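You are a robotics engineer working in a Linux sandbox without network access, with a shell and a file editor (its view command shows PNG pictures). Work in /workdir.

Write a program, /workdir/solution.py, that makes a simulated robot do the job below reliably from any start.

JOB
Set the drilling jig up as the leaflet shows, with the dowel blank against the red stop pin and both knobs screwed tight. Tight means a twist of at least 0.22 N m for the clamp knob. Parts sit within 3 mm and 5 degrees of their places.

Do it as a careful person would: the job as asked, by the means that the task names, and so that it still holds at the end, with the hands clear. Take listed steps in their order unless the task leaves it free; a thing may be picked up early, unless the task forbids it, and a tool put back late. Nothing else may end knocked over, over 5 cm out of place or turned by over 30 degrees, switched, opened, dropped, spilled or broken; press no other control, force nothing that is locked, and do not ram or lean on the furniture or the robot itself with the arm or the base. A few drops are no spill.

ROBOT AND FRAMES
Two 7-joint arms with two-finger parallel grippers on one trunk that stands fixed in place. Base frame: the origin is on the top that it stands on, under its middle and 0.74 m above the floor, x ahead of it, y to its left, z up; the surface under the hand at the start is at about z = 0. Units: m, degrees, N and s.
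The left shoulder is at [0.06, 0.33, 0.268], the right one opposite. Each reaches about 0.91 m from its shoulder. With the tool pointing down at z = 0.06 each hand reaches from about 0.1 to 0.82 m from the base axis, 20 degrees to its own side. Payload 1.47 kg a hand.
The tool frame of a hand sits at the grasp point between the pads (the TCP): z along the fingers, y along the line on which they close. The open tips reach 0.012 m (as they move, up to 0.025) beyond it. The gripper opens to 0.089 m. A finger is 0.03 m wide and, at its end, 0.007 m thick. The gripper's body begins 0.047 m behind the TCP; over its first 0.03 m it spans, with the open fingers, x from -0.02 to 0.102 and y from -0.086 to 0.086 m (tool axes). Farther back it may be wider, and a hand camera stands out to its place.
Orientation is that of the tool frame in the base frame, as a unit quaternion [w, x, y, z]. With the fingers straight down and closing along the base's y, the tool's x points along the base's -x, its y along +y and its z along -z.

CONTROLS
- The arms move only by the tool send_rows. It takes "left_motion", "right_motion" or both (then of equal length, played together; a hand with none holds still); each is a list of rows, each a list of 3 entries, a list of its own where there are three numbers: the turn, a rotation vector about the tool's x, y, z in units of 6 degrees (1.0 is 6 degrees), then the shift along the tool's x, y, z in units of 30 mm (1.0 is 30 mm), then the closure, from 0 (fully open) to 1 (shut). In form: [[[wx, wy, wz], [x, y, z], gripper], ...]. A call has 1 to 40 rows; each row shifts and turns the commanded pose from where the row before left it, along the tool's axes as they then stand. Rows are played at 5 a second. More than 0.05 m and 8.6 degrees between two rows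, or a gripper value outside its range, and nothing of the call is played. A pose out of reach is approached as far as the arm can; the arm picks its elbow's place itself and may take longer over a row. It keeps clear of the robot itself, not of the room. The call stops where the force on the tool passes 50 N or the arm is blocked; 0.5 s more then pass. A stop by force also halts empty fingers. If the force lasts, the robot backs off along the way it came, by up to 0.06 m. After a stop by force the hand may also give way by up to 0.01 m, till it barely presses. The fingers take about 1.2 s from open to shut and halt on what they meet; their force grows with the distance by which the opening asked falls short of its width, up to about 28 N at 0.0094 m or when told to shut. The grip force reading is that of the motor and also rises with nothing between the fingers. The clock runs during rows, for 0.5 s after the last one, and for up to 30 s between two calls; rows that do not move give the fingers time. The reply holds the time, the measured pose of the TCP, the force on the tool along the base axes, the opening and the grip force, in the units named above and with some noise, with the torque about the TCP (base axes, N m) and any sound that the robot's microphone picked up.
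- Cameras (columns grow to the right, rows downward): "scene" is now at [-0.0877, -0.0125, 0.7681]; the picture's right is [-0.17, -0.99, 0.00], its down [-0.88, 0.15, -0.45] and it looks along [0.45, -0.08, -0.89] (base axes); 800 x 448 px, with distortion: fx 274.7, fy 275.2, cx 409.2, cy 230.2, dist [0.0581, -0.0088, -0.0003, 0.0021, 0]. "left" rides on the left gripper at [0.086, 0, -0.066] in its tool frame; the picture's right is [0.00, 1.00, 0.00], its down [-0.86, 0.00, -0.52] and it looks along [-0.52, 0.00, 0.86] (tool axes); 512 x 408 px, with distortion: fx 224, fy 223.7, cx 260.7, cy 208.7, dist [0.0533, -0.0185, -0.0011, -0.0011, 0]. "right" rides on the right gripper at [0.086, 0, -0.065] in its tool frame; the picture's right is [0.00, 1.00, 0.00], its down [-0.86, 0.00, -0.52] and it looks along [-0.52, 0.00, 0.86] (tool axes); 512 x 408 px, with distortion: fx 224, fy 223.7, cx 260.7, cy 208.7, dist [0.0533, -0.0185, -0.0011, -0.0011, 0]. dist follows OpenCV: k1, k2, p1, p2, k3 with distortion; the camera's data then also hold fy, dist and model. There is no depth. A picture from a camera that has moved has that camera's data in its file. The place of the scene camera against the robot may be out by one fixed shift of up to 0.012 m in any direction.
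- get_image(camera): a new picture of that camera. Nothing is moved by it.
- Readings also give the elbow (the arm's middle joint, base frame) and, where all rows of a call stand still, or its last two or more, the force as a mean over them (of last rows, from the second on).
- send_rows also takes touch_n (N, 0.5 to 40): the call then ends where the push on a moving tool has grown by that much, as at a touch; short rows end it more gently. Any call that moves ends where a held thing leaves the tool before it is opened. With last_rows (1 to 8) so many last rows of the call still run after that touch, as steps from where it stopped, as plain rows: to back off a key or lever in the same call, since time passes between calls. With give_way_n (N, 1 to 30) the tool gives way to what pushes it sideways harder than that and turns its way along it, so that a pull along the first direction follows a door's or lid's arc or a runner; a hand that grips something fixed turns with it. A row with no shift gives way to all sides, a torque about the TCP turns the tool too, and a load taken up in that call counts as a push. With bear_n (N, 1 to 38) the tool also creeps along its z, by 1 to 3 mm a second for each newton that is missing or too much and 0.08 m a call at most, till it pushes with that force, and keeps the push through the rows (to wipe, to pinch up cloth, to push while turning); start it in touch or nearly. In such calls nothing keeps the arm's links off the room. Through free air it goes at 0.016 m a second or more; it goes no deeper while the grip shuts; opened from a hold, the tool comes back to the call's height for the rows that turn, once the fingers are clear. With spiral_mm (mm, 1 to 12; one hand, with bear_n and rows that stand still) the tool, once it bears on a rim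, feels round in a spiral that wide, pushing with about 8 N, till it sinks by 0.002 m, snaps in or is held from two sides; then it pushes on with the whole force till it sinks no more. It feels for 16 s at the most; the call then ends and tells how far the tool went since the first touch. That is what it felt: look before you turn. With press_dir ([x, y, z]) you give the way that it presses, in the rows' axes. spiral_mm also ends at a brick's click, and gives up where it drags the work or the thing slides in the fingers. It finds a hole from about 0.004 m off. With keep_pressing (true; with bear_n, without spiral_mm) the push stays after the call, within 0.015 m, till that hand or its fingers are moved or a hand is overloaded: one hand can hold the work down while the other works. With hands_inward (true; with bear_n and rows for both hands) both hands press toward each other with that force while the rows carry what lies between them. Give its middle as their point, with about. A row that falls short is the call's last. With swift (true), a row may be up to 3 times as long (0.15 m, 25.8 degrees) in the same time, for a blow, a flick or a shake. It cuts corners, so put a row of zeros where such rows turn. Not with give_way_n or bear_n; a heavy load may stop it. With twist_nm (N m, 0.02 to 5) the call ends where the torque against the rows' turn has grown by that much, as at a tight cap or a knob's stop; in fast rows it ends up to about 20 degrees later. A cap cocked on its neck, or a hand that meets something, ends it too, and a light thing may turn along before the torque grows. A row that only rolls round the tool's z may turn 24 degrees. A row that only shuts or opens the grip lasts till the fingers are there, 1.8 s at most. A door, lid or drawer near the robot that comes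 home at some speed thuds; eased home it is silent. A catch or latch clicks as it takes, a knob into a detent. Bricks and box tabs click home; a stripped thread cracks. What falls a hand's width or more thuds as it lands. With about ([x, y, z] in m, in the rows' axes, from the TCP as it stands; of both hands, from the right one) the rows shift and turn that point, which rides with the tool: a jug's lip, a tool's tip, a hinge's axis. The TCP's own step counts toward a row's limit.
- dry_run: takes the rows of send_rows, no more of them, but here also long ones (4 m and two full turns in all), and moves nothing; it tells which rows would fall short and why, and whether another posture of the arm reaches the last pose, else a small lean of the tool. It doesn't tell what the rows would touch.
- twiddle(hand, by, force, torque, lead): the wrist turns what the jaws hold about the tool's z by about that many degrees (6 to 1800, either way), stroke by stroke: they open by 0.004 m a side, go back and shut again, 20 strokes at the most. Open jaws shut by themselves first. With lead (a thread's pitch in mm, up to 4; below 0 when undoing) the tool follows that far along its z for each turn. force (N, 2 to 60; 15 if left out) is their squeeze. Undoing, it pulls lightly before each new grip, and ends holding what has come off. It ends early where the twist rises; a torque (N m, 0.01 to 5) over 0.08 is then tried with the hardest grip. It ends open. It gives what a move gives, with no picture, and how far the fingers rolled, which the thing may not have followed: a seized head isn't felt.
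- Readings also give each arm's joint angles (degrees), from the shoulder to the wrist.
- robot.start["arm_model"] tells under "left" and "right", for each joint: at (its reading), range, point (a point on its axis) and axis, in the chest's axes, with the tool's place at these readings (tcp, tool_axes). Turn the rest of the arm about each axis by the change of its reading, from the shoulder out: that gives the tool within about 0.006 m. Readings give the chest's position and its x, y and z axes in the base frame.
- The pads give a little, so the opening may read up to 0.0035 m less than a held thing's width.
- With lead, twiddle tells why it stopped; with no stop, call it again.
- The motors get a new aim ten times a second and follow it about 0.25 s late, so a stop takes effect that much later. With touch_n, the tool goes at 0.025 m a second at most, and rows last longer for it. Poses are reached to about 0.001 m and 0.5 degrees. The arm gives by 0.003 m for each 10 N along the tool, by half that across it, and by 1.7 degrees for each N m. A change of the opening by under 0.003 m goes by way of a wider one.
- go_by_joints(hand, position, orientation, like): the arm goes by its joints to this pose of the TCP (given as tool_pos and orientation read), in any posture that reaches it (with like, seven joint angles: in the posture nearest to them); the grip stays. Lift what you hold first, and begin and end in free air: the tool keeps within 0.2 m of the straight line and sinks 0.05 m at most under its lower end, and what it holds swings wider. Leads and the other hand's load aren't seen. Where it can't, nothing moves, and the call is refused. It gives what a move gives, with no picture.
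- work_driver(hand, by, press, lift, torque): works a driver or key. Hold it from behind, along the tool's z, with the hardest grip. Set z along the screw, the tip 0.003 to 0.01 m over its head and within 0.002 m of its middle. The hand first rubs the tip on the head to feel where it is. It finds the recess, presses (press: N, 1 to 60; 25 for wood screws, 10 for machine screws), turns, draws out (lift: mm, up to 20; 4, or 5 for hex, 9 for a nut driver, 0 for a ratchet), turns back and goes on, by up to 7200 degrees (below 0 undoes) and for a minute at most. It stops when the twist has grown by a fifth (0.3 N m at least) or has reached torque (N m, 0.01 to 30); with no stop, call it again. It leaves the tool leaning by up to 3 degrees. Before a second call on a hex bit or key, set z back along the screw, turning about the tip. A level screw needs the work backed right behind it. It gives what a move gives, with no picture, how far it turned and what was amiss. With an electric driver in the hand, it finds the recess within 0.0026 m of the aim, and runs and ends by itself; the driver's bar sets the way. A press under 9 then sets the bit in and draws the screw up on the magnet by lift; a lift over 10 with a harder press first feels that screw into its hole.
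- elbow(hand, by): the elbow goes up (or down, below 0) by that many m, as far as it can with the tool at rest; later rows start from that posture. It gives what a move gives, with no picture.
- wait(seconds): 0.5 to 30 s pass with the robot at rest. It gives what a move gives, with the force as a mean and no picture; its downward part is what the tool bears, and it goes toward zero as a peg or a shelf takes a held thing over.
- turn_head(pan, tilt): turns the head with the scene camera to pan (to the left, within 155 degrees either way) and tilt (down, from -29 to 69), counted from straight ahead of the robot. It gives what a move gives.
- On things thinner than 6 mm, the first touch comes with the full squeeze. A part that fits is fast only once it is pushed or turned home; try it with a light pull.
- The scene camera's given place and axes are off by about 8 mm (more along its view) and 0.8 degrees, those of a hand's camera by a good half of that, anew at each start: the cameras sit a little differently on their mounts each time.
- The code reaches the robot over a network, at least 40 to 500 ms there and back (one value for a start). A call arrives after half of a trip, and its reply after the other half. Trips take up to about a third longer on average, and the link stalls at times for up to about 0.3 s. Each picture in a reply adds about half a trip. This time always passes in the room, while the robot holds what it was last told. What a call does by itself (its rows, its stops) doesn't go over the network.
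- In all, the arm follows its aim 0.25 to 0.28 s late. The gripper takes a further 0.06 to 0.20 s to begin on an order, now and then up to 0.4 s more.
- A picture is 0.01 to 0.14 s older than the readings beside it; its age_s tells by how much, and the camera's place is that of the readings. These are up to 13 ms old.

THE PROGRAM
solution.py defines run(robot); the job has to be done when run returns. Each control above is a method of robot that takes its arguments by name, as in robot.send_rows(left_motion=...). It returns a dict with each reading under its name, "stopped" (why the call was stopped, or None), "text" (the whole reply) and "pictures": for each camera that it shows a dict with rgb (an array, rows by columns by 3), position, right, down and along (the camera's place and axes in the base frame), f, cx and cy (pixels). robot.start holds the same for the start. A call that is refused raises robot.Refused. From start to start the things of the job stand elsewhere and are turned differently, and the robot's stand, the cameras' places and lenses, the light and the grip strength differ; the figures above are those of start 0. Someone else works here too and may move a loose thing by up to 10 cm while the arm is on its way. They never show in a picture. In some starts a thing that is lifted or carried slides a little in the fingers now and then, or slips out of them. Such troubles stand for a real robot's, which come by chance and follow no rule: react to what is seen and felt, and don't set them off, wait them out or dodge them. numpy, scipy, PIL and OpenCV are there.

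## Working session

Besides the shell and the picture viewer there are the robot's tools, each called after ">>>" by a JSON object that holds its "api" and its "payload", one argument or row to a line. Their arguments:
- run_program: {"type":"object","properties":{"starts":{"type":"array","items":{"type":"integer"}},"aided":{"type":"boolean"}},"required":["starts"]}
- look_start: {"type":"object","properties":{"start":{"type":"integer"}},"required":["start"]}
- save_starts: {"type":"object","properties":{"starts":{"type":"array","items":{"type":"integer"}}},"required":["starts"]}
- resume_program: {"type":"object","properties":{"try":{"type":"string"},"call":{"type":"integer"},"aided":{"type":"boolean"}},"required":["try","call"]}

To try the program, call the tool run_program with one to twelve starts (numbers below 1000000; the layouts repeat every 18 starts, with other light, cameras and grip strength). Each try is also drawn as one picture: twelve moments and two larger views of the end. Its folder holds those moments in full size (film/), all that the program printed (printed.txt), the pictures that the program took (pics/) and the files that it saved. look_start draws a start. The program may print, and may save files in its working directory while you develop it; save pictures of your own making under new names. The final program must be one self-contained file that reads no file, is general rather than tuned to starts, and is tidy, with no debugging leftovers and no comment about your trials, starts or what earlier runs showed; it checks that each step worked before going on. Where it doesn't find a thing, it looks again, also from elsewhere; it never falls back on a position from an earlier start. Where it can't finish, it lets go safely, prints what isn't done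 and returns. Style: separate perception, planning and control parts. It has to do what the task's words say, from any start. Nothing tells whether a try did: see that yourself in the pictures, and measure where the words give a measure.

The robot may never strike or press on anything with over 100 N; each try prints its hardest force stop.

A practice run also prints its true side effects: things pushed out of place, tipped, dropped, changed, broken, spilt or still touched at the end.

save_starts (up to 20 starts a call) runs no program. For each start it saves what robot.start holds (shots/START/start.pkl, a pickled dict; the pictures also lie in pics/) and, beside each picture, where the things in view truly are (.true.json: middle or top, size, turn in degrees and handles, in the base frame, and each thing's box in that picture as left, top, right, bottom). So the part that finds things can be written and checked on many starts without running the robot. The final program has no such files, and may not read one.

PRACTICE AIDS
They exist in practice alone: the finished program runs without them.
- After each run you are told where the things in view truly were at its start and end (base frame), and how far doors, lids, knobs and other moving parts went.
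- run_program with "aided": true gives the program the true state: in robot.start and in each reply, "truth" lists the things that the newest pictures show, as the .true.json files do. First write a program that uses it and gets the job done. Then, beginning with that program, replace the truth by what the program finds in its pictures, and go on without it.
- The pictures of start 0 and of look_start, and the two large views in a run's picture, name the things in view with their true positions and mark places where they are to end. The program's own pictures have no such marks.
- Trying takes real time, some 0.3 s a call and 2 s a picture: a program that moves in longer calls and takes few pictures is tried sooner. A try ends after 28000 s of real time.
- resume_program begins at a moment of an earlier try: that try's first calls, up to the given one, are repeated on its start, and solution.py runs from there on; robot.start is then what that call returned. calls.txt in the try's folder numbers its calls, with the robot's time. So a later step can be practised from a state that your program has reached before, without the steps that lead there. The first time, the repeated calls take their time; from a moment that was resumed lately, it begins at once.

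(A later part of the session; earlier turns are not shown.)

```bash
cd /workdir && cat src/d_view.py src/e_fit.py src/f_find.py
```

```text
# ======================================================================================================================
# Perception
# ======================================================================================================================

class Camera:
    """A lens, and where it sits on its tool."""

    def __init__(self, picture, tool):
        self.focal = np.array([picture["f"], picture.get("fy", picture["f"])])
        self.centre = np.array([picture["cx"], picture["cy"]])
        self.distortion = np.array(picture.get("dist", np.zeros(5)), float)
        axes = np.c_[picture["right"], picture["down"], picture["along"]]
        self.mount = inverse(tool) @ pose(picture["position"], Rotation.from_matrix(axes).as_matrix())

    def project(self, points):
        """The pixels of points in the camera's frame; those behind it land far outside the picture."""
        flat = points[..., :2] / np.maximum(points[..., 2:], 1e-4)
        x, y = flat[..., 0], flat[..., 1]
        k1, k2, p1, p2, k3 = self.distortion
        r2 = np.minimum(x * x + y * y, 3.5)
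        gain = 1 + r2 * (k1 + r2 * (k2 + r2 * k3))
        bent = np.stack([x * gain + 2 * p1 * x * y + p2 * (r2 + 2 * x * x),
                         y * gain + p1 * (r2 + 2 * y * y) + 2 * p2 * x * y], -1)
        return np.where(points[..., 2:] > 1e-4, np.clip(bent * self.focal + self.centre, -9e3, 9e3), -9e3)


class View:
    """One picture, with the pose of the tool that took it and the shapes and balls that may block its sight."""

    def __init__(self, rgb, camera, tool, blockers=(), balls=np.zeros((0, 4))):
        self.rgb = np.asarray(rgb, np.float32)
        self.smooth = cv2.GaussianBlur(self.rgb, (0, 0), 0.7)
        self.camera, self.tool, self.blockers, self.balls = camera, tool, list(blockers), balls
        self._slopes = {}

    @property
    def eye(self):
        return self.tool @ self.camera.mount

    @cached_property
    def tones(self):
        """For each pixel its redness and yellowness, counted from the table's grey, and its brightness."""
        red, green, blue = np.moveaxis(np.log(self.smooth + 8), 2, 0)
        tones = np.dstack([red - green, green - blue, (red + green + blue) / 3])
        table = table_grid((0, 0.6), (-0.7, 0.5), 0.01).reshape(-1, 3)
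        seen = sample(tones[..., :2], self.pixels(table[self.shows(table)]))
        tones[..., :2] -= np.median(np.vstack([seen[np.abs(seen - 0.02).max(1) < 0.13], (0, 0)]), 0)
        return tones

    def pixels(self, points):
        return self.camera.project(carry(inverse(self.eye), points))

    def shows(self, points, blockers=()):
        """Which points are inside the picture and not blocked."""
        pixels, eye = self.pixels(points), self.eye[:3, 3]
        seen = np.all((pixels > 3) & (pixels < np.array(self.rgb.shape[1::-1]) - 4), 1)
        rays, centres = points[seen] - eye, self.balls[:, :3] - eye
        lengths = np.linalg.norm(rays, axis=1, keepdims=True)
        nearest = rays @ centres.T / lengths
        pierced = np.sum(centres ** 2, 1) - nearest ** 2 < self.balls[:, 3] ** 2
        seen[seen] = ~np.any(pierced & (nearest > 0) & (nearest < lengths), 1)
        for shape, frame in [*self.blockers, *blockers]:
            back = inverse(frame)
            seen[seen] = ~shape.hides(carry(back, points[seen]), carry(back, eye), 1 * MM)
        return seen

    def edges(self, shape, frame, blockers=()):
        """The shape's edge points in sight (in its own frame), their pixels and the edges' normals in the picture."""
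        points, tangents = shape.edges(carry(inverse(frame), self.eye[:3, 3]))
        seen = self.shows(carry(frame, points), blockers)
        points, tangents = points[seen], tangents[seen]
        pixels = self.pixels(carry(frame, points))
        steps = self.pixels(carry(frame, points + 0.1 * MM * tangents)) - pixels
        normals = steps[:, ::-1] * (1, -1) / (np.linalg.norm(steps, axis=1, keepdims=True) + 1e-12)
        return points, pixels, normals

    def edginess(self, pixels, normals, blur):
        """How clearly the picture has an edge with these normals at these pixels (-1 to 1)."""
        if blur not in self._slopes:
            soft = cv2.GaussianBlur(self.rgb, (0, 0), blur)
            gx, gy = (cv2.Sobel(soft, -1, *order, scale=max(blur, 1) / 8) for order in ((1, 0), (0, 1)))
            xx, xy, yy = (gx * gx).sum(2), (gx * gy).sum(2), (gy * gy).sum(2)
            self._slopes[blur] = np.dstack([xx - yy, 2 * xy]) / (xx + yy + EDGE_CONTRAST ** 2)[..., None]
        slopes = sample(self._slopes[blur], pixels, cv2.INTER_LINEAR)
        nx, ny = normals[..., 0], normals[..., 1]
        return slopes[..., 0] * (nx * nx - ny * ny) + slopes[..., 1] * 2 * nx * ny

    def contrast(self, pixels, normals):
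        """The change of colour per pixel along the normals."""
        first, second = sample(self.smooth, pixels - 0.6 * normals), sample(self.smooth, pixels + 0.6 * normals)
        return np.linalg.norm(second - first, axis=-1) / 1.2

    def nearest_edges(self, pixels, normals, reach):
        """How far along each normal the picture's best edge within reach lies, and how distinct it is (0 to 1)."""
        step = 0.25 if reach < 5 else 0.5
        offsets = np.arange(-reach - step, reach + 1.5 * step, step)
        spots = pixels[:, None] + offsets[:, None] * normals[:, None]
        profile = self.contrast(spots, normals[:, None])
        inner = profile[:, 1:-1]
        peaks = (inner >= profile[:, :-2]) & (inner > profile[:, 2:])
        merit = np.sqrt(inner) * peaks * np.exp(-(offsets[1:-1] / reach) ** 2)
        rows, best = np.arange(len(pixels)), merit.argmax(1) + 1
        before, top, after = profile[rows, best - 1], profile[rows, best], profile[rows, best + 1]
        fine = np.clip((after - before) / np.maximum(4 * top - 2 * before - 2 * after, 1e-6), -0.5, 0.5)
        distinct = top ** 2 / (top ** 2 + EDGE_CONTRAST ** 2) * (merit.max(1) > 0)
        return offsets[best] + step * fine, distinct


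EDGE_CONTRAST = 6.0


def sample(image, pixels, interpolation=cv2.INTER_CUBIC):
    """The image's values at pixels with fractions."""
    flat = np.reshape(pixels, (-1, 2)).astype(np.float32)
    padded = np.zeros((len(flat) // 1024 + 1, 1024, 2), np.float32)
    padded.reshape(-1, 2)[:len(flat)] = flat
    values = cv2.remap(image, padded, None, interpolation, borderMode=cv2.BORDER_REPLICATE)
    return values.reshape((-1,) + image.shape[2:])[:len(flat)].reshape(np.shape(pixels)[:-1] + image.shape[2:])



def fit_edges(views, shape, place, spread, reaches, blockers=()):
    """The values, starting from zero, for which place(values, view) lays the shape's edges on those of the pictures.

    spread is how far each value is expected to stray; the edges are sought within each of the reaches (px) in turn.
    """
    spread = np.maximum(spread, 1e-7)
    values = np.zeros(len(spread))
    for reach in reaches:
        matches = []
        for view in views:
            points, pixels, normals = view.edges(shape, place(values, view), blockers)
            if len(points):
                offsets, distinct = view.nearest_edges(pixels, normals, reach)
                matches.append((view, points, pixels + offsets[:, None] * normals, normals, distinct))
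        if not matches:
            break

        def misses(trial):
            return np.concatenate([np.sum((view.pixels(carry(place(trial, view), points)) - found) * normals, 1)
                                   for view, points, found, normals, _ in matches])

        miss = misses(values)
        slopes = np.stack([(misses(values + 0.01 * step) - miss) / 0.01 for step in np.diag(spread)], 1)
        trust = np.concatenate([match[4] for match in matches])
        change = np.zeros(len(spread))
        for scale in (1.0, 0.6, 0.4, 0.3, 0.3):
            weights = trust / (1 + ((miss + slopes @ change) / (scale * reach)) ** 2) ** 2
            change = -np.linalg.solve(slopes.T @ (weights[:, None] * slopes) + np.eye(len(spread)),
                                      slopes.T @ (weights * miss) + values / spread)
        values = values + change * spread
    return values


def agreement(views, shape, frame, blockers=(), slack=1.5):
    """How well the pictures show the shape at this pose: near 0 for chance, near 1 where all its edges are there."""
    scores = []
    for view in views:
        _, pixels, normals = view.edges(shape, frame, blockers)
        if len(pixels):
            offsets, _ = view.nearest_edges(pixels, normals, slack)
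            edginess = view.edginess(pixels + offsets[:, None] * normals, normals, 0.8)
            scores.extend(edginess * np.exp(-(offsets / slack) ** 2))
    return float(np.sum(scores) / max(len(scores), 0.5 * len(shape.points)))


def search(views, shape, frames, reach, step, blockers=(), keep=3, axes=np.eye(3)[:2]):
    """The poses that best match the pictures among the frames, each slid over a grid along two axes."""
    ticks = np.arange(-round(reach / step), round(reach / step) + 1) * step
    shifts = np.stack(np.meshgrid(ticks, ticks), -1).reshape(-1, 2) @ axes
    found = []
    for frame in frames:
        total, count = np.zeros(len(shifts)), 0
        for view in views:
            points, _, normals = view.edges(shape, frame, blockers)
            some = slice(None, None, len(shape.points) // 150 + 1)
            if len(points):
                distance = np.linalg.norm(frame[:3, 3] - view.eye[:3, 3])
                blur = float(np.clip(round(step * view.camera.focal[0] / distance) / 2, 1, 4))
                pixels = view.pixels(carry(frame, points[some]) + shifts[:, None])
                total += view.edginess(pixels, normals[some], blur).sum(1)
                count += pixels.shape[1]
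        scores = total.reshape(len(ticks), -1) / (count + 20)
        peaks = np.flatnonzero(scores == ndimage.maximum_filter(scores, 3))
        found += [(scores.flat[peak], frame, shifts[peak]) for peak in peaks]
    return [shifted(frame, shift) for _, frame, shift in sorted(found, key=lambda item: -item[0])[:keep]]


def refine(views, shape, frame, spread, blockers=(), reaches=(4, 3, 2, 1.5), axes=np.eye(3)):
    """The pose near the frame that fits the pictures best, and its agreement.

    spread is how far it may stray along, and then about, the axes.
    """
    def place(values, _=None):
        return pose(frame[:3, 3] + values[:3] @ axes, Rotation.from_rotvec(values[3:] @ axes).as_matrix() @ frame[:3, :3])

    best = place(fit_edges(views, shape, place, spread, reaches, blockers))
    return best, agreement(views, shape, best, blockers)


def has_colour(tones, colour):
    red, yellow = tones[..., 0], tones[..., 1]
    (least_red, most_red), (least_yellow, most_yellow) = COLOURS[colour]
    return (red > least_red) & (red < most_red) & (yellow > least_yellow) & (yellow < most_yellow)


COLOURS = {"brown": ((0.15, 0.45), (0.07, 0.4)), "pale wood": ((-0.06, 0.26), (0.07, 0.42)),
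           "teal": ((-2, -0.2), (-0.3, 0.2)), "red": ((0.5, 3), (-0.2, 0.5)), "grey": ((-0.1, 0.12), (-0.1, 0.14))}


def cue(view, colour):
    """Where the picture may show a thing of this colour; on the grey table, grey things show by their edges."""
    coloured = has_colour(view.tones, colour).astype(np.float32)
    if colour != "grey":
        return coloured
    slope = ndimage.gaussian_gradient_magnitude(view.tones[..., 2], 0.8)
    inserts_filled = cv2.erode(cv2.dilate(coloured, np.ones((11, 11))), np.ones((13, 13)))
    return inserts_filled * np.clip(slope / 0.04 - 0.3, 0, 1)


def mosaic(views, grid, value, blockers=(), unseen=0.0):
    """For each point of the grid, the mean of value(view, points) over the views that show it."""
    points = grid.reshape(-1, 3)
    total, count = np.full(len(points), 1e-3 * unseen), np.full(len(points), 1e-3)
    for view in views:
        seen = view.shows(points, blockers)
        total[seen] += value(view, points[seen])
        count += seen
    return (total / count).reshape(grid.shape[:2])


def peaks(scores, grid, apart, count):
    """The grid's cells with the highest scores above zero, each one a distance apart from the better ones."""
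    scores, found = scores.copy(), []
    while len(found) < count and scores.max() > 0:
        found.append(np.unravel_index(scores.argmax(), scores.shape))
        scores[np.linalg.norm(grid - grid[found[-1]], axis=2) < apart] = 0
    return found


def footprint_filter(shape, frame, step):
    """Weights on a level grid that reward the shape's footprint, and count a margin round it against it."""
    corners = [carry(frame, solid)[:, :2] - frame[:2, 3] for solid in shape.hulls]
    half = int((np.abs(np.vstack(corners)).max() + 12 * MM) / step) + 1
    inside = np.zeros((2 * half + 1,) * 2, np.uint8)
    for solid in corners:
        cv2.fillConvexPoly(inside, cv2.convexHull(np.int32(16 * (solid[:, ::-1] / step + half))), 1, shift=4)
    beyond = ndimage.distance_transform_edt(1 - inside) * step
    margin = (beyond > 4 * MM) & (beyond <= 12 * MM)
    return np.float32(inside / inside.sum() - 0.6 * margin / margin.sum())


def turn_step(shape):
    """The turn that moves the shape's farthest corner by a few millimetres."""
    return min(6 * MM / np.linalg.norm(shape.corners - shape.corners.mean(0), axis=1).max(), 15 * DEG)


def period_of(kind, frame):
    """The turn about the vertical that leaves a part in this pose looking the same."""
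    return kind.period * DEG if abs(frame[2, 2]) > 0.99 else 2 * np.pi


def spots(views, kind, rest, area, count, blockers=()):
    """The likeliest poses of a part in an area, going by its colour and footprint; rest gives its height and tilt."""
    step = 3 * MM
    grid = table_grid(*area, step, carry(rest, np.array(kind.marks) * MM)[:, 2].mean())
    cues = {view: cue(view, kind.colour) for view in views}
    share = np.float32(mosaic(views, grid, lambda view, points: sample(cues[view], view.pixels(points)), blockers))
    frames = [upright(yaw=yaw) @ rest for yaw in np.arange(0, period_of(kind, rest) + 1e-3, turn_step(kind.shape))]
    scores = np.array([cv2.filter2D(share, -1, footprint_filter(kind.shape, frame, step)) for frame in frames])
    return [shifted(frames[scores[:, row, column].argmax()], grid[row, column] * (1, 1, 0))
            for row, column in peaks(scores.max(0) - 0.04, grid, 0.02, count)]


def likeness(views, kind, frame, blockers=()):
    """How well the pictures show the part at this pose, in its edges and in its colour (0 to 1)."""
    marks = carry(frame, np.array(kind.marks) * MM)
    tones = np.vstack([sample(view.tones, view.pixels(marks))[view.shows(marks, blockers)] for view in views])
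    coloured = np.mean(has_colour(tones, kind.colour)) if len(tones) else 0.0
    return agreement(views, kind.shape, frame, blockers) * min(0.3 + 1.4 * coloured, 1)


def nearest_views(views, points, blockers):
    """The few views that show the points best."""
    merits = {view: view.shows(points, blockers).mean() / np.linalg.norm(view.eye[:3, 3] - points.mean(0))
              for view in views}
    return sorted((view for view in views if merits[view] > 0), key=merits.get)[-4:]


def pinpoint(views, kind, guess, reach, swing, blockers=()):
    """The part's pose within reach and swing of a guess that has its height and tilt, and how like it the pictures are."""
    views = nearest_views(views, carry(guess, np.array(kind.marks) * MM), blockers)
    if not views:
        return guess, 0.0
    swing, step = min(swing, period_of(kind, guess) / 2), turn_step(kind.shape)
    turns = np.arange(-round(swing / step), round(swing / step) + 1) * step
    frames = [pose(guess[:3, 3], rot_z(turn) @ guess[:3, :3]) for turn in turns]
    grain = np.clip(min(np.linalg.norm(view.eye[:3, 3] - guess[:3, 3]) for view in views) / 100, 1.5 * MM, 3 * MM)
    fits = [refine(views, kind.shape, frame, [3 * MM, 3 * MM, 0, 0, 0, min(swing, 0.1)], blockers, (3, 2, 1.5, 1.5))[0]
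            for frame in search(views, kind.shape, frames, reach, grain, blockers)]
    fits = [(frame, likeness(views, kind, frame, blockers)) for frame in fits]
    return max(fits, key=lambda fit: fit[1], default=(guess, 0.0))


def find_in_hand(view, kind, guess, blockers):
    """The pose of a held part, which may have slid or swung between the pads, and how like it the picture is."""
    axes, pads = view.tool[:3, :3].T, carry(view.tool, (0, 0, 0.012))
    frames = [pose(pads) @ nudge(np.r_[0, 0, 0, swing * DEG * axes[1]]) @ pose(-pads) @ guess
              for swing in range(-24, 25, 4)]
    spread = [1.5 * MM, 0.3 * MM, 1.5 * MM, 0.002, 0.02, 0.002]
    fits = []
    for frame in [guess] + search([view], kind.shape, frames, 0.012, 1.5 * MM, blockers, 4, axes[::2]):
        frame = refine([view], kind.shape, frame, spread, blockers, (4, 3, 2, 1.5, 1.5), axes)[0]
        fits.append((frame, likeness([view], kind, frame, blockers)))
    dbg('   in hand', *[fmt(inverse(guess) @ f) + ' %.2f' % s for f, s in fits[:3]])  #dbg
    best = max(fits, key=lambda fit: fit[1])
    return best if best[1] > fits[0][1] + 0.05 else fits[0]


def find_parts(views, kind, rest, area, blockers=()):
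    """The places in the area that look like the part, as poses and likenesses, the best first."""
    guesses = spots(views, kind, rest, area, 36 if kind.colour == "grey" else 8, blockers)
    swing = (6 if kind is DOWEL else 60) * DEG
    fits, found = [pinpoint(views, kind, guess, 0.015, swing, blockers) for guess in guesses], []
    for frame, score in sorted(fits, key=lambda fit: -fit[1]):
        if all(separation(frame, other)[0] > 0.02 for other, _ in found):
            found.append((frame, score))
    return found


def find_wall(views, base, blockers):
    """The y of the table's edge to the right of the jig and its leaflet, where the wall begins."""
    grid = table_grid((0.1, 0.6), (-1.1, min(base[1, 3] - 0.26, -0.42)), 2 * MM)[::3, ::-1]

    def change(view, points):
        pixels = view.pixels(points)
        along = view.pixels(points + (MM, 0, 0)) - pixels
        return view.contrast(pixels, along[:, ::-1] * (1, -1) / np.linalg.norm(along, axis=1, keepdims=True))

    edges = []
    for view in views:
        changes = mosaic([view], grid, change, blockers, unseen=-1)
        lines = [y for y, line in zip(grid[0, :, 1], changes.T)
                 if np.sum(line >= 0) > 25 and np.percentile(line[line >= 0], 35) > 4]
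        edges += lines[:1]
    dbg('   wall', np.array(edges) / MM)  #dbg
    return float(np.median(edges)) if edges else None


def find_leaflets(views):
    """The leaflets that stand at the back of the table: each shows as a long step from its grey to paper white."""
    step = 4 * MM
    grid = table_grid((0.25, 0.7), (-1.0, 1.0), step)

    def rises(view, points):
        table, paper = (sample(view.tones, view.pixels(points + (x * MM, 0, 0))) for x in (-9, 9))
        return (paper[:, 2] - table[:, 2] > 0.15) & has_colour(paper, "grey")

    foot = ndimage.maximum_filter1d(mosaic(views, grid, rises, unseen=0.3), 3, 0)
    inner, outer = (ndimage.uniform_filter1d(foot, round(width / step), 1) for width in (0.42, 0.54))
    scores = ndimage.gaussian_filter(2 * inner - 0.54 / 0.42 * outer, 1.5)
    found = [pose(grid[cell]) for cell in peaks(scores - 0.35, grid, 0.42, 2)]
    dbg('   leaflets', [fmt(f)[:13] for f in found], [scores.flat[np.linalg.norm(grid - f[:3, 3], axis=2).argmin()].round(2) for f in found])  #dbg
    return [refine(views, LEAFLET, frame, [4 * MM, 10 * MM, 0, 0, 0, 0.02], reaches=(8, 6, 4, 3))[0] for frame in found]


def find_base(views):
    """The jig's base, to a centimetre or so."""
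    guesses = []
    for spot in spots(views, JIG, np.eye(4), ((0.0, 0.7), (-0.7, 0.5)), 1):
        for end in (0, 180):
            frames = [spot @ upright(yaw=(end + turn) * DEG) for turn in range(-15, 16, 3)]
            guesses += search(views, BASE, frames, 0.06, 0.006)
    best, most = None, 0.4
    for guess in guesses:
        fits = [refine([view], BASE, guess, [0.01] * 3 + [0.005, 0.005, 0.03], reaches=(6, 4, 3, 2)) for view in views]
        frame, score = max(fits, key=lambda fit: fit[1])
        if score > most:
            best, most = upright(*frame[:2, 3], 0, yaw_of(frame)), score
    dbg('   base', best is not None and fmt(best), round(most, 2))  #dbg
    return best


def calibrate(views, base, base_known):
    """Sets the mount of the views' camera so that all of them see the base at one place, which is returned."""
    camera, corners = views[0].camera, BASE.corners[::5]
    sightings = []
    for view in views:
        guesses = search([view], BASE, [base @ upright(yaw=yaw * DEG) for yaw in (-2, 0, 2)], 0.024, 0.003)
        fits = [refine([view], BASE, guess, [0.005] * 3 + [0.01] * 3, reaches=(6, 4, 3, 2, 1.5)) for guess in guesses]
        frame, score = max(fits, key=lambda fit: fit[1], default=(base, 0))
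        dbg('   sighting', fmt(frame), round(score, 2))  #dbg
        if score > 0.35 and len(view.edges(BASE, frame)[0]) > 0.25 * len(BASE.points):
            sightings.append((view, inverse(view.eye) @ frame))
    if len(sightings) < 3:
        return None
    spread = np.array([4 * MM] * 3 + [0.7 * DEG] * 3 + [1e-5 if base_known else 0.02] * 3)

    def moved_base(values):
        return base @ upright(values[6], values[7], 0, values[8])

    def misses(values):
        gaps = [carry(view.eye @ nudge(values[:6]) @ seen, corners) - carry(moved_base(values), corners)
                for view, seen in sightings]
        return np.r_[np.ravel(gaps) / MM, values / spread]

    values = least_squares(misses, np.zeros(9), loss="soft_l1", x_scale=spread).x
    camera.mount, base = camera.mount @ nudge(values[:6]), moved_base(values)
    dbg('   handeye', values[:3] / MM, values[3:6] / DEG, fmt(base))  #dbg
    views = [view for view, _ in sightings]
    values = fit_edges(views, BASE, lambda trial, view: view.eye @ inverse(view.eye @ nudge(trial[:6])) @ moved_base(trial),
                       spread, (3, 2, 1.5, 1.5))
    camera.mount, base = camera.mount @ nudge(values[:6]), moved_base(values)
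    dbg('   joint', values[:3] / MM, values[3:6] / DEG, fmt(base), [round(agreement([v], BASE, base), 2) for v in views])  #dbg
    return base if agreement(views, BASE, base) > 0.4 else None
```

```bash
cd /workdir && cat src/g_kin.py src/h_plan.py
```

```text
# ======================================================================================================================
# Planning
# ======================================================================================================================

def hand_balls(gap):
    """Balls (x, y, z, radius) that fill the hand at this opening, in the tool's frame."""
    half, tip = gap / 2 / MM, tip_reach(gap) / MM
    side = [(x, half + 3.5, tip - 4, 4) for x in (-11, -4, 4, 11)] + [(x, half + 3.5, tip, 0) for x in (-15, 15)]
    side += [(x, half + 6.5, tip - back, 7) for x in (-8, 0, 8) for back in (14, 24, 34)]
    side += [(0, half + 6, tip - 48, 14), (0, 44 + 0.68 * half, tip - 78, 13), (0, 26 + 0.84 * half, tip - 63, 11)]
    side += [(0, 33, -68, 21), (0, 25, -95, 30), (0, 16, -130, 38), (0, 42, -172, 14)]
    middle = [(0, 0, -68, 21), (-47, 0, -92, 18), (-47, 0, -114, 18), (92, 0, -80, 21), (60, 0, -105, 12),
              (0, 0, -180, 41), (0, 0, -220, 43), (0, 0, -255, 45)]
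    return np.array(side + [(x, -y, z, r) for x, y, z, r in side] + middle) * MM


def moved_balls(balls, origin, axes):
    centres = origin[..., None, :] + balls[:, :3] @ np.swapaxes(axes, -1, -2)
    return np.concatenate([centres, np.broadcast_to(balls[:, 3:], centres.shape[:-1] + (1,))], -1)


def ball_gaps(balls, others):
    """The free distance from each ball to the nearest of the others."""
    squares = (np.sum(balls[..., :3] ** 2, -1)[..., None] + np.sum(others[..., None, :, :3] ** 2, -1)
               - 2 * balls[..., :3] @ np.swapaxes(others[..., :3], -1, -2))
    return np.min(np.sqrt(np.maximum(squares, 0)) - others[..., None, :, 3], -1) - balls[..., 3]


class ArmModel:
    """The kinematics of one arm, with its joints' axes alternately along and across the links, and its bulk."""

    def __init__(self, model, chest):
        frame, points, axes = np.eye(4), [], []
        for axis, point, reading in zip(np.array(model["axis"]), np.array(model["point"]), model["at"]):
            points.append(carry(frame, point))
            axes.append(frame[:3, :3] @ axis)
            frame = frame @ pose(point) @ nudge(np.r_[0, 0, 0, -axis * reading * DEG]) @ pose(-point)
        in_plane = np.array([1.0, 0.0, 1.0])
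        self.signs = np.sign(np.sum(axes, 1))
        self.shoulder = points[0] + chest
        self.upper_arm = (points[3] - points[0]) * in_plane
        self.forearm = (points[5] - points[3]) * in_plane
        self.hand = (carry(frame, model["tcp"]) - points[5]) * in_plane
        self.tool_axes = np.round(frame[:3, :3] @ np.transpose(model["tool_axes"]))
        self.limits = np.array(model["range"]) * DEG
        self.column = COLUMN_BALLS + np.r_[self.shoulder[:2], 0, 0]
        self.fixed_balls = np.vstack([self.column, np.r_[self.shoulder, UPPER_ARM_BALLS[0, 3]]])

    def links(self, joints):
        """The origins and axes of shoulder, elbow, wrist and tool, for one posture or many."""
        q = np.moveaxis(np.asarray(joints) * self.signs, -1, 0)
        at_shoulder = rot_z(q[0]) @ rot_y(q[1])
        above_elbow = at_shoulder @ rot_z(q[2])
        at_elbow = above_elbow @ rot_y(q[3])
        at_wrist = at_elbow @ rot_z(q[4])
        beyond_wrist = at_wrist @ rot_y(q[5])
        elbow = self.shoulder + above_elbow @ self.upper_arm
        wrist = elbow + at_elbow @ self.forearm
        return [(self.shoulder + 0 * elbow, at_shoulder), (elbow, at_elbow), (wrist, at_wrist),
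                (wrist + beyond_wrist @ self.hand, beyond_wrist @ rot_z(q[6]) @ self.tool_axes)]

    def tool(self, joints):
        return pose(*self.links(joints)[-1])

    def balls(self, joints, on_tool):
        """The balls that fill the arm, from the shoulder out, and then the given ones that ride on its tool."""
        groups = [UPPER_ARM_BALLS, ELBOW_BALLS, WRIST_BALLS, on_tool]
        return np.concatenate([moved_balls(group, *link) for link, group in zip(self.links(joints), groups)], -2)

    def margins(self, joints):
        return np.minimum(joints - self.limits[:, 0], self.limits[:, 1] - joints)

    def postures(self, tool, step=10 * DEG):
        """The joint angles that reach a tool pose, for angles of the last joint a step apart."""
        heading = np.arctan2(*(tool[:3, 3] - self.shoulder)[1::-1])
        across = rot_z(heading)[:, 1] @ tool[:3, :3] @ self.tool_axes.T
        q7 = wrap(np.arctan2(across[0], across[1]) + np.arange(0, 2 * np.pi, step))
        beyond_wrist = tool[:3, :3] @ self.tool_axes.T @ rot_z(-q7)
        span = tool[:3, 3] - beyond_wrist @ self.hand - self.shoulder
        length = np.linalg.norm(span, axis=1)
        upper, fore = np.linalg.norm(self.upper_arm), np.linalg.norm(self.forearm)
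        bend = (length ** 2 - upper ** 2 - fore ** 2) / (2 * upper * fore)
        q4 = np.arccos(np.clip(bend, -1, 1)) + np.arctan2(*self.upper_arm[::2]) - np.arctan2(*self.forearm[::2])
        folded, line = self.upper_arm + rot_y(q4) @ self.forearm, span / length[:, None]
        elbow_up = (rot_z(np.arctan2(line[:, 1], line[:, 0]))
                    @ rot_y(np.arccos(line[:, 2]) - np.arctan2(folded[:, 0], folded[:, 2])))
        # The elbow swings round the line from shoulder to wrist until the forearm is square to the sixth axis.
        forearm, sixth = (elbow_up @ rot_y(q4))[..., 2], beyond_wrist[..., 1]
        fixed = np.sum(forearm * line, 1) * np.sum(line * sixth, 1)
        cosine, sine = np.sum(forearm * sixth, 1) - fixed, np.sum(np.cross(line, forearm) * sixth, 1)
        swing = -fixed / (np.hypot(cosine, sine) + 1e-12)
        solvable = (np.abs(bend) < 1) & (np.abs(swing) < 1)
        found = []
        for side, lean in itertools.product((1, -1), repeat=2):
            angle = np.arctan2(sine, cosine) + side * np.arccos(np.clip(swing, -1, 1))
            a = Rotation.from_rotvec(line * angle[:, None]).as_matrix() @ elbow_up
            b = np.swapaxes(a @ rot_y(q4), 1, 2) @ beyond_wrist
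            joints = self.signs * np.c_[
                np.arctan2(lean * a[:, 1, 2], lean * a[:, 0, 2]), lean * np.arccos(np.clip(a[:, 2, 2], -1, 1)),
                np.arctan2(lean * a[:, 2, 1], -lean * a[:, 2, 0]), q4,
                np.arctan2(-b[:, 0, 1], b[:, 1, 1]), np.arctan2(-b[:, 2, 0], b[:, 2, 2]), q7]
            found.append(joints[solvable & np.all(self.margins(joints) > 0, 1)])
        return np.vstack(found)


COLUMN_BALLS = MM * np.array([(0, 0, 0, 66), (0, 0, 40, 64), (0, 0, 75, 64), (0, 0, 100, 58), (0, 0, 130, 53), (0, 0, 170, 53),
                              (0, 0, 215, 53)])
UPPER_ARM_BALLS = MM * np.array([(0, 0, 0, 52), (0, 75, 0, 55), (0, 70, 60, 52), (0, 25, 115, 52), (0, 0, 180, 48),
                                 (0, 0, 235, 48)])
ELBOW_BALLS = MM * np.array([(0, 40, 0, 52), (0, -10, 0, 52), (0, -68, 0, 48), (-40, -68, 40, 45), (-77, -62, 80, 45),
                             (-77, -10, 90, 48), (-77, 0, 150, 46), (-77, 0, 205, 45)])
WRIST_BALLS = MM * np.array([(0, 0, -90, 45), (0, 45, -55, 42), (0, 62, 0, 44), (0, 0, 0, 45)])

FIRST_WRIST_BALL = len(UPPER_ARM_BALLS) + len(ELBOW_BALLS)


def solids_of(shape, frame, margin):
    """The shape's convex solids at this pose, grown by a margin, each as the normals and offsets of its faces."""
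    return [(normals @ frame[:3, :3].T, offsets + normals @ frame[:3, :3].T @ frame[:3, 3] + margin)
            for normals, offsets in shape.solids]


def behind(normal, offset):
    """The solid that fills everything behind a plane."""
    return np.array([normal], float), np.array([offset])


class Obstacles:
    def __init__(self, solids):
        self.normals, self.offsets = (np.concatenate(column) for column in zip(*solids))
        self.firsts = np.cumsum([0] + [len(offsets) for _, offsets in solids[:-1]])

    def distances(self, points):
        """At least how far each point is from the nearest solid."""
        return np.maximum.reduceat(points @ self.normals.T - self.offsets, self.firsts, -1).min(-1)


class Planner:
    """Chooses postures and ways for one arm among convex solids and the balls that fill the other arm."""

    def __init__(self, arm, solids, other_arm):
        self.arm, self.obstacles, self.other_arm = arm, Obstacles(solids), other_arm

    def gaps(self, balls):
        """The free distance round each ball; the bigger ones are less sure of their place."""
        room = self.obstacles.distances(balls[..., :3]) - balls[..., 3]
        unsure = np.interp(balls[..., 3], [0.015, 0.045], [0, 0.01])
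        return np.minimum(room - unsure, ball_gaps(balls, self.other_arm) - 0.02)

    def clearance(self, joints, on_tool):
        """The free distance round each ball of the arm, from the room and from the arm's own first links."""
        balls = self.arm.balls(joints, on_tool)
        gaps, outer = self.gaps(balls), balls[..., FIRST_WRIST_BALL:, :]
        own = np.minimum(ball_gaps(outer, self.arm.column), ball_gaps(outer, balls[..., :len(UPPER_ARM_BALLS), :]))
        gaps[..., FIRST_WRIST_BALL:] = np.minimum(gaps[..., FIRST_WRIST_BALL:], own - 0.02)
        return gaps

    def strain(self, joints):
        """How awkward postures are: near a joint's end, with the elbow swung aside, or with it close to something."""
        cramped = np.maximum(1 - self.arm.margins(joints) / EASY_MARGINS, 0)
        shoulder, elbow, wrist, _ = (origin for origin, _ in self.arm.links(joints))
        sideways = np.cross(wrist - shoulder, UP)
        swing = np.sum((elbow - shoulder) * sideways, -1) / (np.linalg.norm(sideways, axis=-1) + 1e-6)
        room = self.clearance(joints, np.zeros((0, 4)))[..., 2:].min(-1)
        return (6 * np.sum(cramped ** 2, -1) + 8 * np.abs(swing) + 10 * np.maximum(0.4 - elbow[..., 2], 0)
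                + 0.4 * np.abs(joints[..., 2]) + 0.25 * np.abs(joints[..., 4]) + 30 * np.maximum(0.04 - room, 0))

    def stance(self, tools, on_tool, near=None):
        """The cost and the postures of the easiest way for the tool to pass through nearby poses, or None."""
        spare = min(self.gaps(moved_balls(on_tool, tool[:3, 3], tool[:3, :3])).min() for tool in tools)
        if spare < 0:
            return None
        costs, chains = None, []
        for tool in tools:
            joints = self.arm.postures(tool, 5 * DEG)
            joints = joints[self.arm.margins(joints).min(1) > 4 * DEG]
            joints = joints[self.clearance(joints, on_tool[on_tool[:, 3] > 0.01]).min(1) > 0]
            if not len(joints):
                return None
            strain = self.strain(joints) / len(tools)
            if costs is None:
                costs, chains = strain + (0 if near is None else effort(joints, near)), joints[:, None]
            else:
                steps = np.abs(joints[:, None] - chains[:, -1]).max(2)
                total = costs + np.where(steps < 40 * DEG, 0.5 * steps, np.inf)
                costs = total.min(1) + strain
                chains = np.concatenate([chains[total.argmin(1)], joints[:, None]], 1)
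        cost = costs.min() + 200 * max(0.006 - spare, 0)
        return (cost, chains[costs.argmin()]) if np.isfinite(cost) else None

    def raised(self, joints):
        """The nearest posture with the tool somewhat higher."""
        postures = self.arm.postures(shifted(self.arm.tool(joints), 0.07 * UP), 5 * DEG)
        return min(postures, key=lambda posture: effort(posture, joints), default=joints)

    def route(self, start, goal, on_tool):
        """Postures that lead from start to goal in straight lines of the joints, or None."""
        pinched = [np.minimum(self.clearance(end, on_tool) - 2 * MM, 0) for end in (start, goal)]

        def free(first, last):
            joints = np.linspace(first, last, int(effort(first, last) / 0.012) + 2)
            allowed = [(effort(joints, end) < 0.25)[:, None] * depth for end, depth in zip((start, goal), pinched)]
            return np.all(self.clearance(joints, on_tool) >= np.minimum(*allowed))

        trees = [[[end], [end, above]] if free(end, above := self.raised(end)) else [[end]] for end in (start, goal)]
        way = next((out + back[::-1] for out in trees[0] for back in trees[1] if free(out[-1], back[-1])), None)
        chance = np.random.default_rng(0)
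        for attempt in range(0 if way else 1200):
            grown, other = trees[attempt % 2], trees[1 - attempt % 2]
            wish = start + chance.random() * (goal - start) + chance.normal(size=7) * min(0.1 + attempt / 200, 1.2)
            wish = np.clip(wish, self.arm.limits[:, 0] + 6 * DEG, self.arm.limits[:, 1] - 6 * DEG)
            branch = min(grown, key=lambda branch: effort(branch[-1], wish))
            tip = branch[-1] + (wish - branch[-1]) * min(1, chance.uniform(0.1, 0.5) / effort(wish, branch[-1]))
            if free(branch[-1], tip):
                grown.append(branch + [tip])
                facing = min(other, key=lambda branch: effort(branch[-1], tip))
                if free(tip, facing[-1]):
                    way = (grown[-1] + facing[::-1])[::-1 if attempt % 2 else 1]
                    break
        if way is None:
            return None
        kept = [0]
        while kept[-1] < len(way) - 1:
            kept.append(next(index for index in range(len(way) - 1, kept[-1], -1)
                             if index == kept[-1] + 1 or free(way[kept[-1]], way[index])))
        return [way[index] for index in kept[1:]]


EASY_MARGINS = DEG * np.array([25, 20, 25, 16, 30, 20, 45])
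SWEEP = np.array([0.45, 0.45, 0.3, 0.4, 0.2, 0.25, 0.08])


def effort(joints, others):
    """About how far the arm sweeps between postures."""
    return np.abs(joints - others) @ SWEEP


class Room:
    """What is known of the table: the wall beside it, the leaflets, the jig, the parts and their holders."""

    def __init__(self):
        self.wall, self.base, self.leaflets, self.holders, self.parts = None, None, [], {}, kit()
        self.doubt = 12 * MM

    @property
    def back(self):
        return min([frame[0, 3] + 0.193 for frame in self.leaflets], default=0.55)

    @property
    def area(self):
        return (0.0, self.back), (self.wall, self.base[1, 3] + 0.5)

    def seat(self, part):
        return self.base @ pose(np.array(part.seat) * MM)

    def over_jig(self, point, margin=0.0):
        return bool(np.all(np.abs(carry(inverse(self.base), point)[:2]) < BASE.corners.max(0)[:2] + margin))

    def hover(self, frame):
        """The height to which a part is lifted from this pose, and from which it is lowered to it."""
        return 0.122 if self.over_jig(frame[:3, 3]) else PASSING_HEIGHT + 0.012

    def free_spots(self, part):
        """Poses on the table in which the part has room round it, those nearest to it and easiest to reach first."""
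        grid = table_grid((0.18, 0.5), (self.wall + 0.08, self.base[1, 3] + 0.28), 0.02, 0.01).reshape(-1, 3)
        spots = [pose(point * (1, 1, 0), self.base[:3, :3]) for point in grid]
        outline = np.array([carry(spot, part.kind.shape.corners * (1, 1, 0) + 0.01 * UP) for spot in spots])
        room = Obstacles(self.solids(part)[1:]).distances(outline).min(1)
        columns = np.linalg.norm(np.abs(grid[:, :2]) - (0.06, 0.33), axis=1)
        costs = (np.linalg.norm(grid - (part.frame[:3, 3] + self.base[:3, 3]) / 2, axis=1)
                 + 3 * np.maximum(0.27 - columns, 0) + 8 * np.maximum(0.055 - room, 0))
        scores = np.where(room > 0.025, 1 / costs, 0)[None]
        return [spots[cell[1]] for cell in peaks(scores, grid[None], 0.06, 8)]

    def fixtures(self):
        return [(STAND, np.eye(4)), (BASE, self.base)] + [(LEAFLET, frame) for frame in self.leaflets]

    def things(self, but=None):
        return self.fixtures() + [(part.kind.shape, part.frame) for part in self.parts
                                  if part.frame is not None and part is not but]

    def solids(self, but=None, passing=False):
        """All that the arm must keep clear of; in passing, it keeps above whatever else may lie on the table."""
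        solids = [behind(UP, PASSING_HEIGHT if passing else 0.0), behind((0, 1, 0), self.wall + 2 * MM + self.doubt),
                  behind((-1, 0, 0), 8 * MM + self.doubt - self.back)]
        for shape, frame in self.things(but) + list(self.holders.values()):
            margin = {LEAFLET: 4 * MM + self.doubt, STAND: 7 * MM}.get(shape, 0.5 * MM)
            solids += solids_of(shape, frame, margin + (8 * MM if passing else 0))
        return solids


PASSING_HEIGHT = 0.066


def load_balls(shape, grip):
    """Points all over a held thing, as balls in the tool's frame."""
    points = carry(grip, np.vstack([shape.corners[::2], shape.points[::6]] + [rod[0] for rod in shape.rods]))
    return np.c_[points, np.zeros(len(points))]


def viewpoints(point, height, heading):
    """Poses of the tool at this height from which its camera looks down on the point, each with a cost."""
    for turn, slant in itertools.product((0, -20, 20, -40, 40), (15, 0, 28, 38)):
        yaw, ahead = (heading + turn) * DEG, (height + 0.066) * np.tan(slant * DEG) - 0.086
        yield hanging(np.r_[point[:2], height] + ahead * rot_z(yaw)[:, 0], yaw), abs(turn) / 30 + abs(slant - 15) / 20


def waiting_postures(planner):
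    """Easy postures in which an arm waits high on its own side, and the strain of each."""
    arm, found = planner.arm, []
    for bearing, reach, height in itertools.product(range(-20, 91, 15), (0.17, 0.25), (0.34, 0.44)):
        yaw = np.sign(arm.shoulder[1]) * bearing * DEG
        found.append(arm.postures(hanging(arm.shoulder * (1, 1, 0) + reach * rot_z(yaw)[:, 0] + height * UP, yaw)))
    joints = np.vstack(found)
    joints = joints[(arm.margins(joints).min(1) > 10 * DEG) & (np.abs(joints[:, 4]) < 90 * DEG)]
    joints = joints[planner.clearance(joints, hand_balls(FULL_GAP)).min(1) > 5 * MM]
    return joints, planner.strain(joints)


def turns_of(period):
    """The turns about its z axis that bring a part with this period into a like pose."""
    return [upright(yaw=yaw * DEG) for yaw in range(0, 360, period or 15)]


def lowest(shape, frame):
    return carry(frame, shape.corners)[:, 2].min()


def grip_for(pinch, lean, floors):
    """The part's pose in a tool that leans so far about its closing axis and takes the deepest hold it can, or None.

    Each floor is a direction in the part's frame, and the height along it below which the fingertips may not reach.
    """
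    axes = hanging((0, 0, 0), pinch.heading * DEG)[:3, :3] @ rot_y(lean * DEG)
    holds = []
    for aside in np.array([0, -5, 5, -10, 10]) * MM:
        middle = np.array(pinch.contact) * MM + aside * axes[:, 0]
        depth = min([0.014] + [(middle @ up - 0.015 * abs(axes[:, 0] @ up) - height) / -(axes[:, 2] @ up)
                               for up, height in floors])
        holds.append((depth - 0.22 * abs(aside), middle + (depth - tip_reach(pinch.width * MM)) * axes[:, 2]))
    merit, position = max(holds, key=lambda hold: hold[0])
    return inverse(pose(position, axes)) if merit > -2 * MM else None


@dataclass
class Stand:
    """How an arm holds a part at one place: the part's pose, and the arm's postures above it and at it."""
    cost: float
    frame: np.ndarray
    postures: np.ndarray
    opening: float


@dataclass
class Transfer:
    """One way to move a part."""
    cost: float
    side: str
    width: float
    grip: np.ndarray
    start: Stand
    goal: Stand
    to_seat: bool


class Mover:
    """Plans how the arms bring one part to its seat: at once, or by way of a free spot on the table."""

    def __init__(self, room, part, arms, joints, balked):
        self.room, self.part, self.kind, self.joints, self.balked = room, part, part.kind, joints, balked
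        solids = room.solids(part)
        self.planners = {side: Planner(arms[side], solids, arms[other].fixed_balls)
                         for side, other in itertools.permutations(arms)}

    def stand(self, side, frames, grip, width, near):
        """The easiest way to hold the part at one of its like poses, or None."""
        options = []
        for frame in frames:
            tool = frame @ inverse(grip)
            rise = max(self.room.hover(frame) - lowest(self.kind.shape, frame), 0.03)
            balks = sum(side == who and distance < 0.02 and angle < 25 * DEG
                        for who, (distance, angle) in ((who, separation(tool, at)) for who, at in self.balked))
            for spare in (0.012, 0.006):
                opening = min(width + spare, FULL_GAP)
                if stance := self.planners[side].stance([shifted(tool, rise * UP), tool], hand_balls(opening), near):
                    options.append(Stand(stance[0] + (0.012 - spare) * 200 + 4 * balks, frame, stance[1], opening))
                    break
        return min(options, key=lambda option: option.cost, default=None)

    def seats(self):
        return [self.room.seat(self.part) @ turn for turn in turns_of(0 if self.kind is KNOB else self.kind.period)]

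    def transfers(self, start, goals, leans, to_seat):
        """The ways to take the part from a pose to one of the goals, with the tool leaning on it by these angles."""
        for side, pinch, lean in itertools.product(self.planners, self.kind.pinches, leans):
            axes = hanging((0, 0, 0), pinch.heading * DEG)[:3, :3] @ rot_y(lean * DEG)
            starts, ends = ([frame for frame in frames if abs(frame[2, :3] @ axes[:, 1]) < 0.3
                             and frame[2, :3] @ axes[:, 2] < -np.cos(63 * DEG)]
                            for frames in ([start @ turn for turn in turns_of(self.kind.period)], goals))
            if not (starts and ends):
                continue
            floors = [(up, (self.kind.shape.corners @ up).min() + 1.3 * MM) for up in (starts[0][2, :3], ends[0][2, :3])]
            grip, width = grip_for(pinch, lean, floors + [(UP, pinch.floor * MM)] * to_seat), pinch.width * MM
            first = grip is not None and self.stand(side, starts, grip, width, self.joints[side])
            last = first and self.stand(side, ends, grip, width, first.postures[0])
            dbg('   option', side, pinch.heading, lean, to_seat, first and round(first.cost, 1), last and round(last.cost, 1)) if first else 0  #dbg
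            if last:
                cost = first.cost + last.cost + pinch.cost + min(abs(lean), 30) / 10
                yield Transfer(cost, side, width, grip, first, last, to_seat)

    def direct(self, start):
        """The easiest transfer from this pose to the seat, or None."""
        if self.kind is KNOB:
            tiers = [(0,)]
        elif tilt_of(start) > 45 * DEG:
            tiers = [(35, -35, 55, -55)] if self.kind is PIN else []
        else:
            tiers = [(0,), (15, -15), (30, -30)]
        options = []
        for leans in tiers:
            options += self.transfers(start, self.seats(), leans, True)
            if any(option.cost < EASY for option in options):
                break
        return min(options, key=lambda option: option.cost, default=None)

    def relay(self, start):
        """The easiest transfer to a free spot, from where the part is nearer to its seat, or None."""
        tilt = tilt_of(start)
        tumbles = [(0, 0)] if tilt < 135 * DEG else self.kind.tumbles[:-1]
        leans = (0, 15, -15, 30, -30) if tilt < 45 * DEG else (35, -35, 55, -55) if tilt < 135 * DEG else (125, -125, 145, -145)
        for spot in self.room.free_spots(self.part)[:6]:
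            if tilt < 45 * DEG:
                onward = self.direct(spot)
                if onward is None or onward.cost > 2 * EASY:
                    continue
            turns = turns_of(self.kind.period) if tilt < 45 * DEG else turns_of(30)
            goals = [spot @ turn @ self.kind.lying(tumble) @ flip for turn in turns for tumble in tumbles
                     for flip in turns_of(180 if any(tumble) else 360)]
            if options := list(self.transfers(start, goals, leans, False)):
                return min(options, key=lambda option: option.cost)
        return None

    def best(self):
        direct = self.direct(self.part.frame)
        if direct and direct.cost < 2 * EASY:
            return direct
        relay = self.relay(self.part.frame)
        return relay if relay and (direct is None or relay.cost + EASY < direct.cost) else direct


EASY = 7.0
```

```bash
cd /workdir && cat dev/sub.py dev/show.py dev/env.py dev/fitshape.py; ls runs
```

```text
def sub(p,*pairs):
    p='/workdir/'+p;s=open(p).read()
    for a,b in pairs:
        assert a in s,(p,a)
        s=s.replace(a,b)
    open(p,'w').write(s)
import sys,re
# compact log: only notes and the calls that stopped
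for p in sys.argv[1:]:
    print('#####',p)
    for l in open(p+'/log.txt'):
        if re.match(r'\s+(sighting|option|handeye|joint|wall|base|leaflets|go |found)',l): continue
        m=re.match(r'\s+#(\d+) (\w+) (\w).*J\[[^\]]*\]( OFF\[[^\]]*\])?( n\d+)?(.*)',l)
        if m:
            rest=re.sub(r'\{[^}]*\}','',m[6]).strip()
            if rest and 'TOUCH' not in rest: print('  #'+m[1],m[2],m[3],rest[:170])
        elif 'get_i' not in l: print(l.rstrip()[:170])
import sys,glob,time,json;sys.path.insert(0,'dev')
from tools import sheet,pickle
for f in sorted(glob.glob('src/*.py')): exec(compile(open(f).read(),f,'exec'))
np.set_printoptions(precision=3,suppress=True,linewidth=170)
def tool_of(r,h):
    q=r[h+'_orientation'];return pose(r[h+'_tool_pos'],Rotation.from_quat(q[1:]+q[:1]).as_matrix())
def truth_of(i):
    T={}
    for c in ('scene','left','right'):
        for t in json.load(open(f'shots/{i%18}/pics/000_{c}.true.json'))['things']: T[(t['name'],tuple(t['centre']))]=t
    return list(T.values())
def draw(im,v,shape,frame,col=(0,255,0),blockers=(),scale=1,lo=(0,0)):
    for p in (v.edges(shape,frame,blockers)[1]-lo+0.5)*scale-0.5: cv2.circle(im,tuple((p*16).astype(int)),14,col,-1,cv2.LINE_AA,4)
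def overlay(v,shape,frame,h=320,blockers=(),pad=14):
    px=v.pixels(carry(frame,shape.corners))
    lo=np.clip(px.min(0)-pad,0,(500,396)).astype(int);hi=np.maximum(px.max(0)+pad,lo+10).astype(int)
    im=v.rgb[lo[1]:hi[1],lo[0]:hi[0]].astype(np.uint8);scale=h/max(im.shape[:2])
    im=cv2.resize(im,None,fx=scale,fy=scale,interpolation=cv2.INTER_CUBIC);draw(im,v,shape,frame,blockers=blockers,scale=scale,lo=lo)
    return im
def load_calls(path):
    out=[]
    with open(path+'/calls.pkl','rb') as f:
        while True:
            try: n,k,r=pickle.load(f)
            except EOFError: break
            if isinstance(r,dict):
                for p in r['pictures'].values(): p['rgb']=cv2.imdecode(np.frombuffer(p['rgb'],np.uint8),1)
            out.append((n,k,r))
    return out
def load_views(path):
    C=load_calls(path);rd=dict(C[0][2])
    class Rb: pass
    H={s:Hand(Rb,rd,s) for s in('left','right')};V={'left':[],'right':[]}
    def mk(s,p,n):
        h=H[s];o=H['left' if s=='right' else 'right']
        v=View(p['rgb'],h.camera,h.tool,[(finger_shape(h.gap),h.tool)],np.vstack([h.arm.column,o.arm.column,h.arm.balls(h.joints,hand_balls(h.gap))[:14],o.arm.balls(o.joints,hand_balls(o.gap))]));v.n=n;v.truth=rd.get('truth');V[s].append(v)
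    for s in H: mk(s,rd['pictures'][s],0)
    for i,(n,k,r) in enumerate(C[1:],1):
        if isinstance(r,dict):
            rd.update(r)
            if n=='get_image' and k['camera'] in H: mk(k['camera'],r['pictures'][k['camera']],i)
    return H,V,C
def fmt(f):
    r = Rotation.from_matrix(f[:3, :3]).as_euler('ZYX', degrees=True)
    return '[%.1f %.1f %.1f | %.1f %.1f %.1f]' % (*(f[:3, 3] * 1000), *r)
def dbg(*a): print(*a)
def start_views(s):
    out=[]
    M={h:ArmModel(s['arm_model'][h],np.array(s['chest position'])) for h in('left','right')}
    B={h:np.vstack([M[h].column,M[h].balls(np.array(s[h+'_joint angles'])*DEG,hand_balls(0.089))]) for h in M}
    for h in('left','right'):
        T=tool_of(s,h);o='left' if h=='right' else 'right'
        out.append(View(s['pictures'][h]['rgb'],Camera(s['pictures'][h],T),T,[(finger_shape(0.089),T)],np.vstack([B[o],B[h][:20]])))
    out.append(View(s['pictures']['scene']['rgb'],Camera(s['pictures']['scene'],np.eye(4)),np.eye(4),[],np.vstack(list(B.values()))))
    return out
exec(open('dev/env.py').read())
import re
from scipy.optimize import minimize
def parse(t):
    v=[float(x) for x in t.replace('|','').split()];return pose(np.array(v[:3])*MM,Rotation.from_euler('ZYX',v[3:],degrees=True).as_matrix())
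def samples(run,name):
    """(view, frame, in_hand) for the pick and in-hand looks of one kind"""
    H,V,C=load_views('runs/'+run);S=sorted(glob.glob(f'runs/{run}/state_*.pkl'))
    if S:
        for h,(m,_) in pickle.load(open(S[0],'rb'))['hands'].items(): H[h].camera.mount=m
    else: _,H['right'].camera.mount,H['left'].camera.mount=pickle.load(open('tmp/cal5.pkl','rb'))[int(run.split('start')[1])]
    by={v.n:(v,h) for h in V for v in V[h]};out=[];cur=None;n=0
    for l in open(f'runs/{run}/log.txt'):
        if l.startswith('=='): cur=l[3:].startswith(name)
        m=re.match(r'\s+#(\d+)',l)
        if m: n=int(m[1])
        if cur and l.startswith(' seen'):
            f=parse(re.search(r'\[(.*?)\]',l)[1]);v,h=by[n];out.append((v,f,0));grip=inverse(tool_of(C[n+3][2],h))@f if n+3<len(C) and isinstance(C[n+3][2],dict) and h+'_tool_pos' in C[n+3][2] else None
        if cur and l.startswith('   in hand'):
            v,h=by[n];g=grip.copy();g[1,3]=0;out.append((v,v.tool@g,1))
    return out
def fit(S,build,p0):
    def poses(sh): return [refine([v],sh,f,[0.7*MM,0.7*MM,0.5*MM*ih,0,0,0],reaches=(2,1.5))[0] for v,f,ih in S]
    p=np.array(p0,float)
    for it in range(3):
        P=poses(build(*p))
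        def cost(q):
            sh=build(*q);return -np.mean([agreement([v],sh,f) for (v,_,_),f in zip(S,P)])
        for i in range(len(p)):
            c=[(cost(p+d*np.eye(len(p))[i])+0.002*abs(d),d) for d in np.arange(-0.9,0.91,0.15)];p[i]+=min(c)[1]
        print(p.round(2),round(cost(p),3),[round(agreement([v],build(*p),f),2) for (v,_,_),f in zip(S,P)])
    return p
def washer(rt,zt,rb,zb,ri,zi):
    s=Shape();s.ring(0,0,zt,rt,36);s.ring(0,0,zb,rb,36);s.ring(0,0,zi,ri,20);s.block(circle(min(rt,rb),24),zb,min(zt,zi));return s
def bushing(rh,zh0,zh1,rb,z0,ri,zi):
    s=Shape();s.rod((0,0,zh0),(0,0,min(zh1,zi)),rh);s.rod((0,0,z0),(0,0,zh0),rb);s.ring(0,0,zh1,rh,36);s.ring(0,0,zi,ri);s.ring(0,0,zh0,rh);s.ring(0,0,z0,rb);return s
def pin(r,z0,z1,z2,rt):
    s=Shape(2);s.rod((0,0,z1),(0,0,z2),r);s.rod((0,0,z0),(0,0,z1),r);s.ring(0,0,z2,rt,20);s.ring(0,0,z1,r,20);return s
def knob(r,a,zt,zb,r1,r2):
    s=Shape();lobes=circle(r+a*np.cos(6*np.arange(48)*2*np.pi/48),48);s.curve(at_height(lobes,zt));s.curve(at_height(lobes,zb));s.ring(0,0,zt,r1,20);s.ring(0,0,zt,r2,16);s.block(lobes[::8],zb,zt);return s
if __name__=='__main__':
    runs=sys.argv[2:]
    for k in sys.argv[1].split(','):
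        name,b,p0={'w':('washer',washer,(13,7.8,13,0,4.8,7.8)),'b':('drill',bushing,(13.7,20.5,30,10.95,0.5,8.15,30.5)),'p':('stop',pin,(5.9,0,36.5,57,5.9)),'k':('clamp',knob,(15.33,1.36,17.6,3,6.1,4))}[k]
        fit(sum([samples(r,name) for r in runs],[]),b,p0)
002_start0
003_start12
004_start8
005_start12
005_start13
005_start15
005_start2
005_start5
005_start7
006_start7
007_start12
007_start7
008_start7
009_start12
009_start13
009_start7
```

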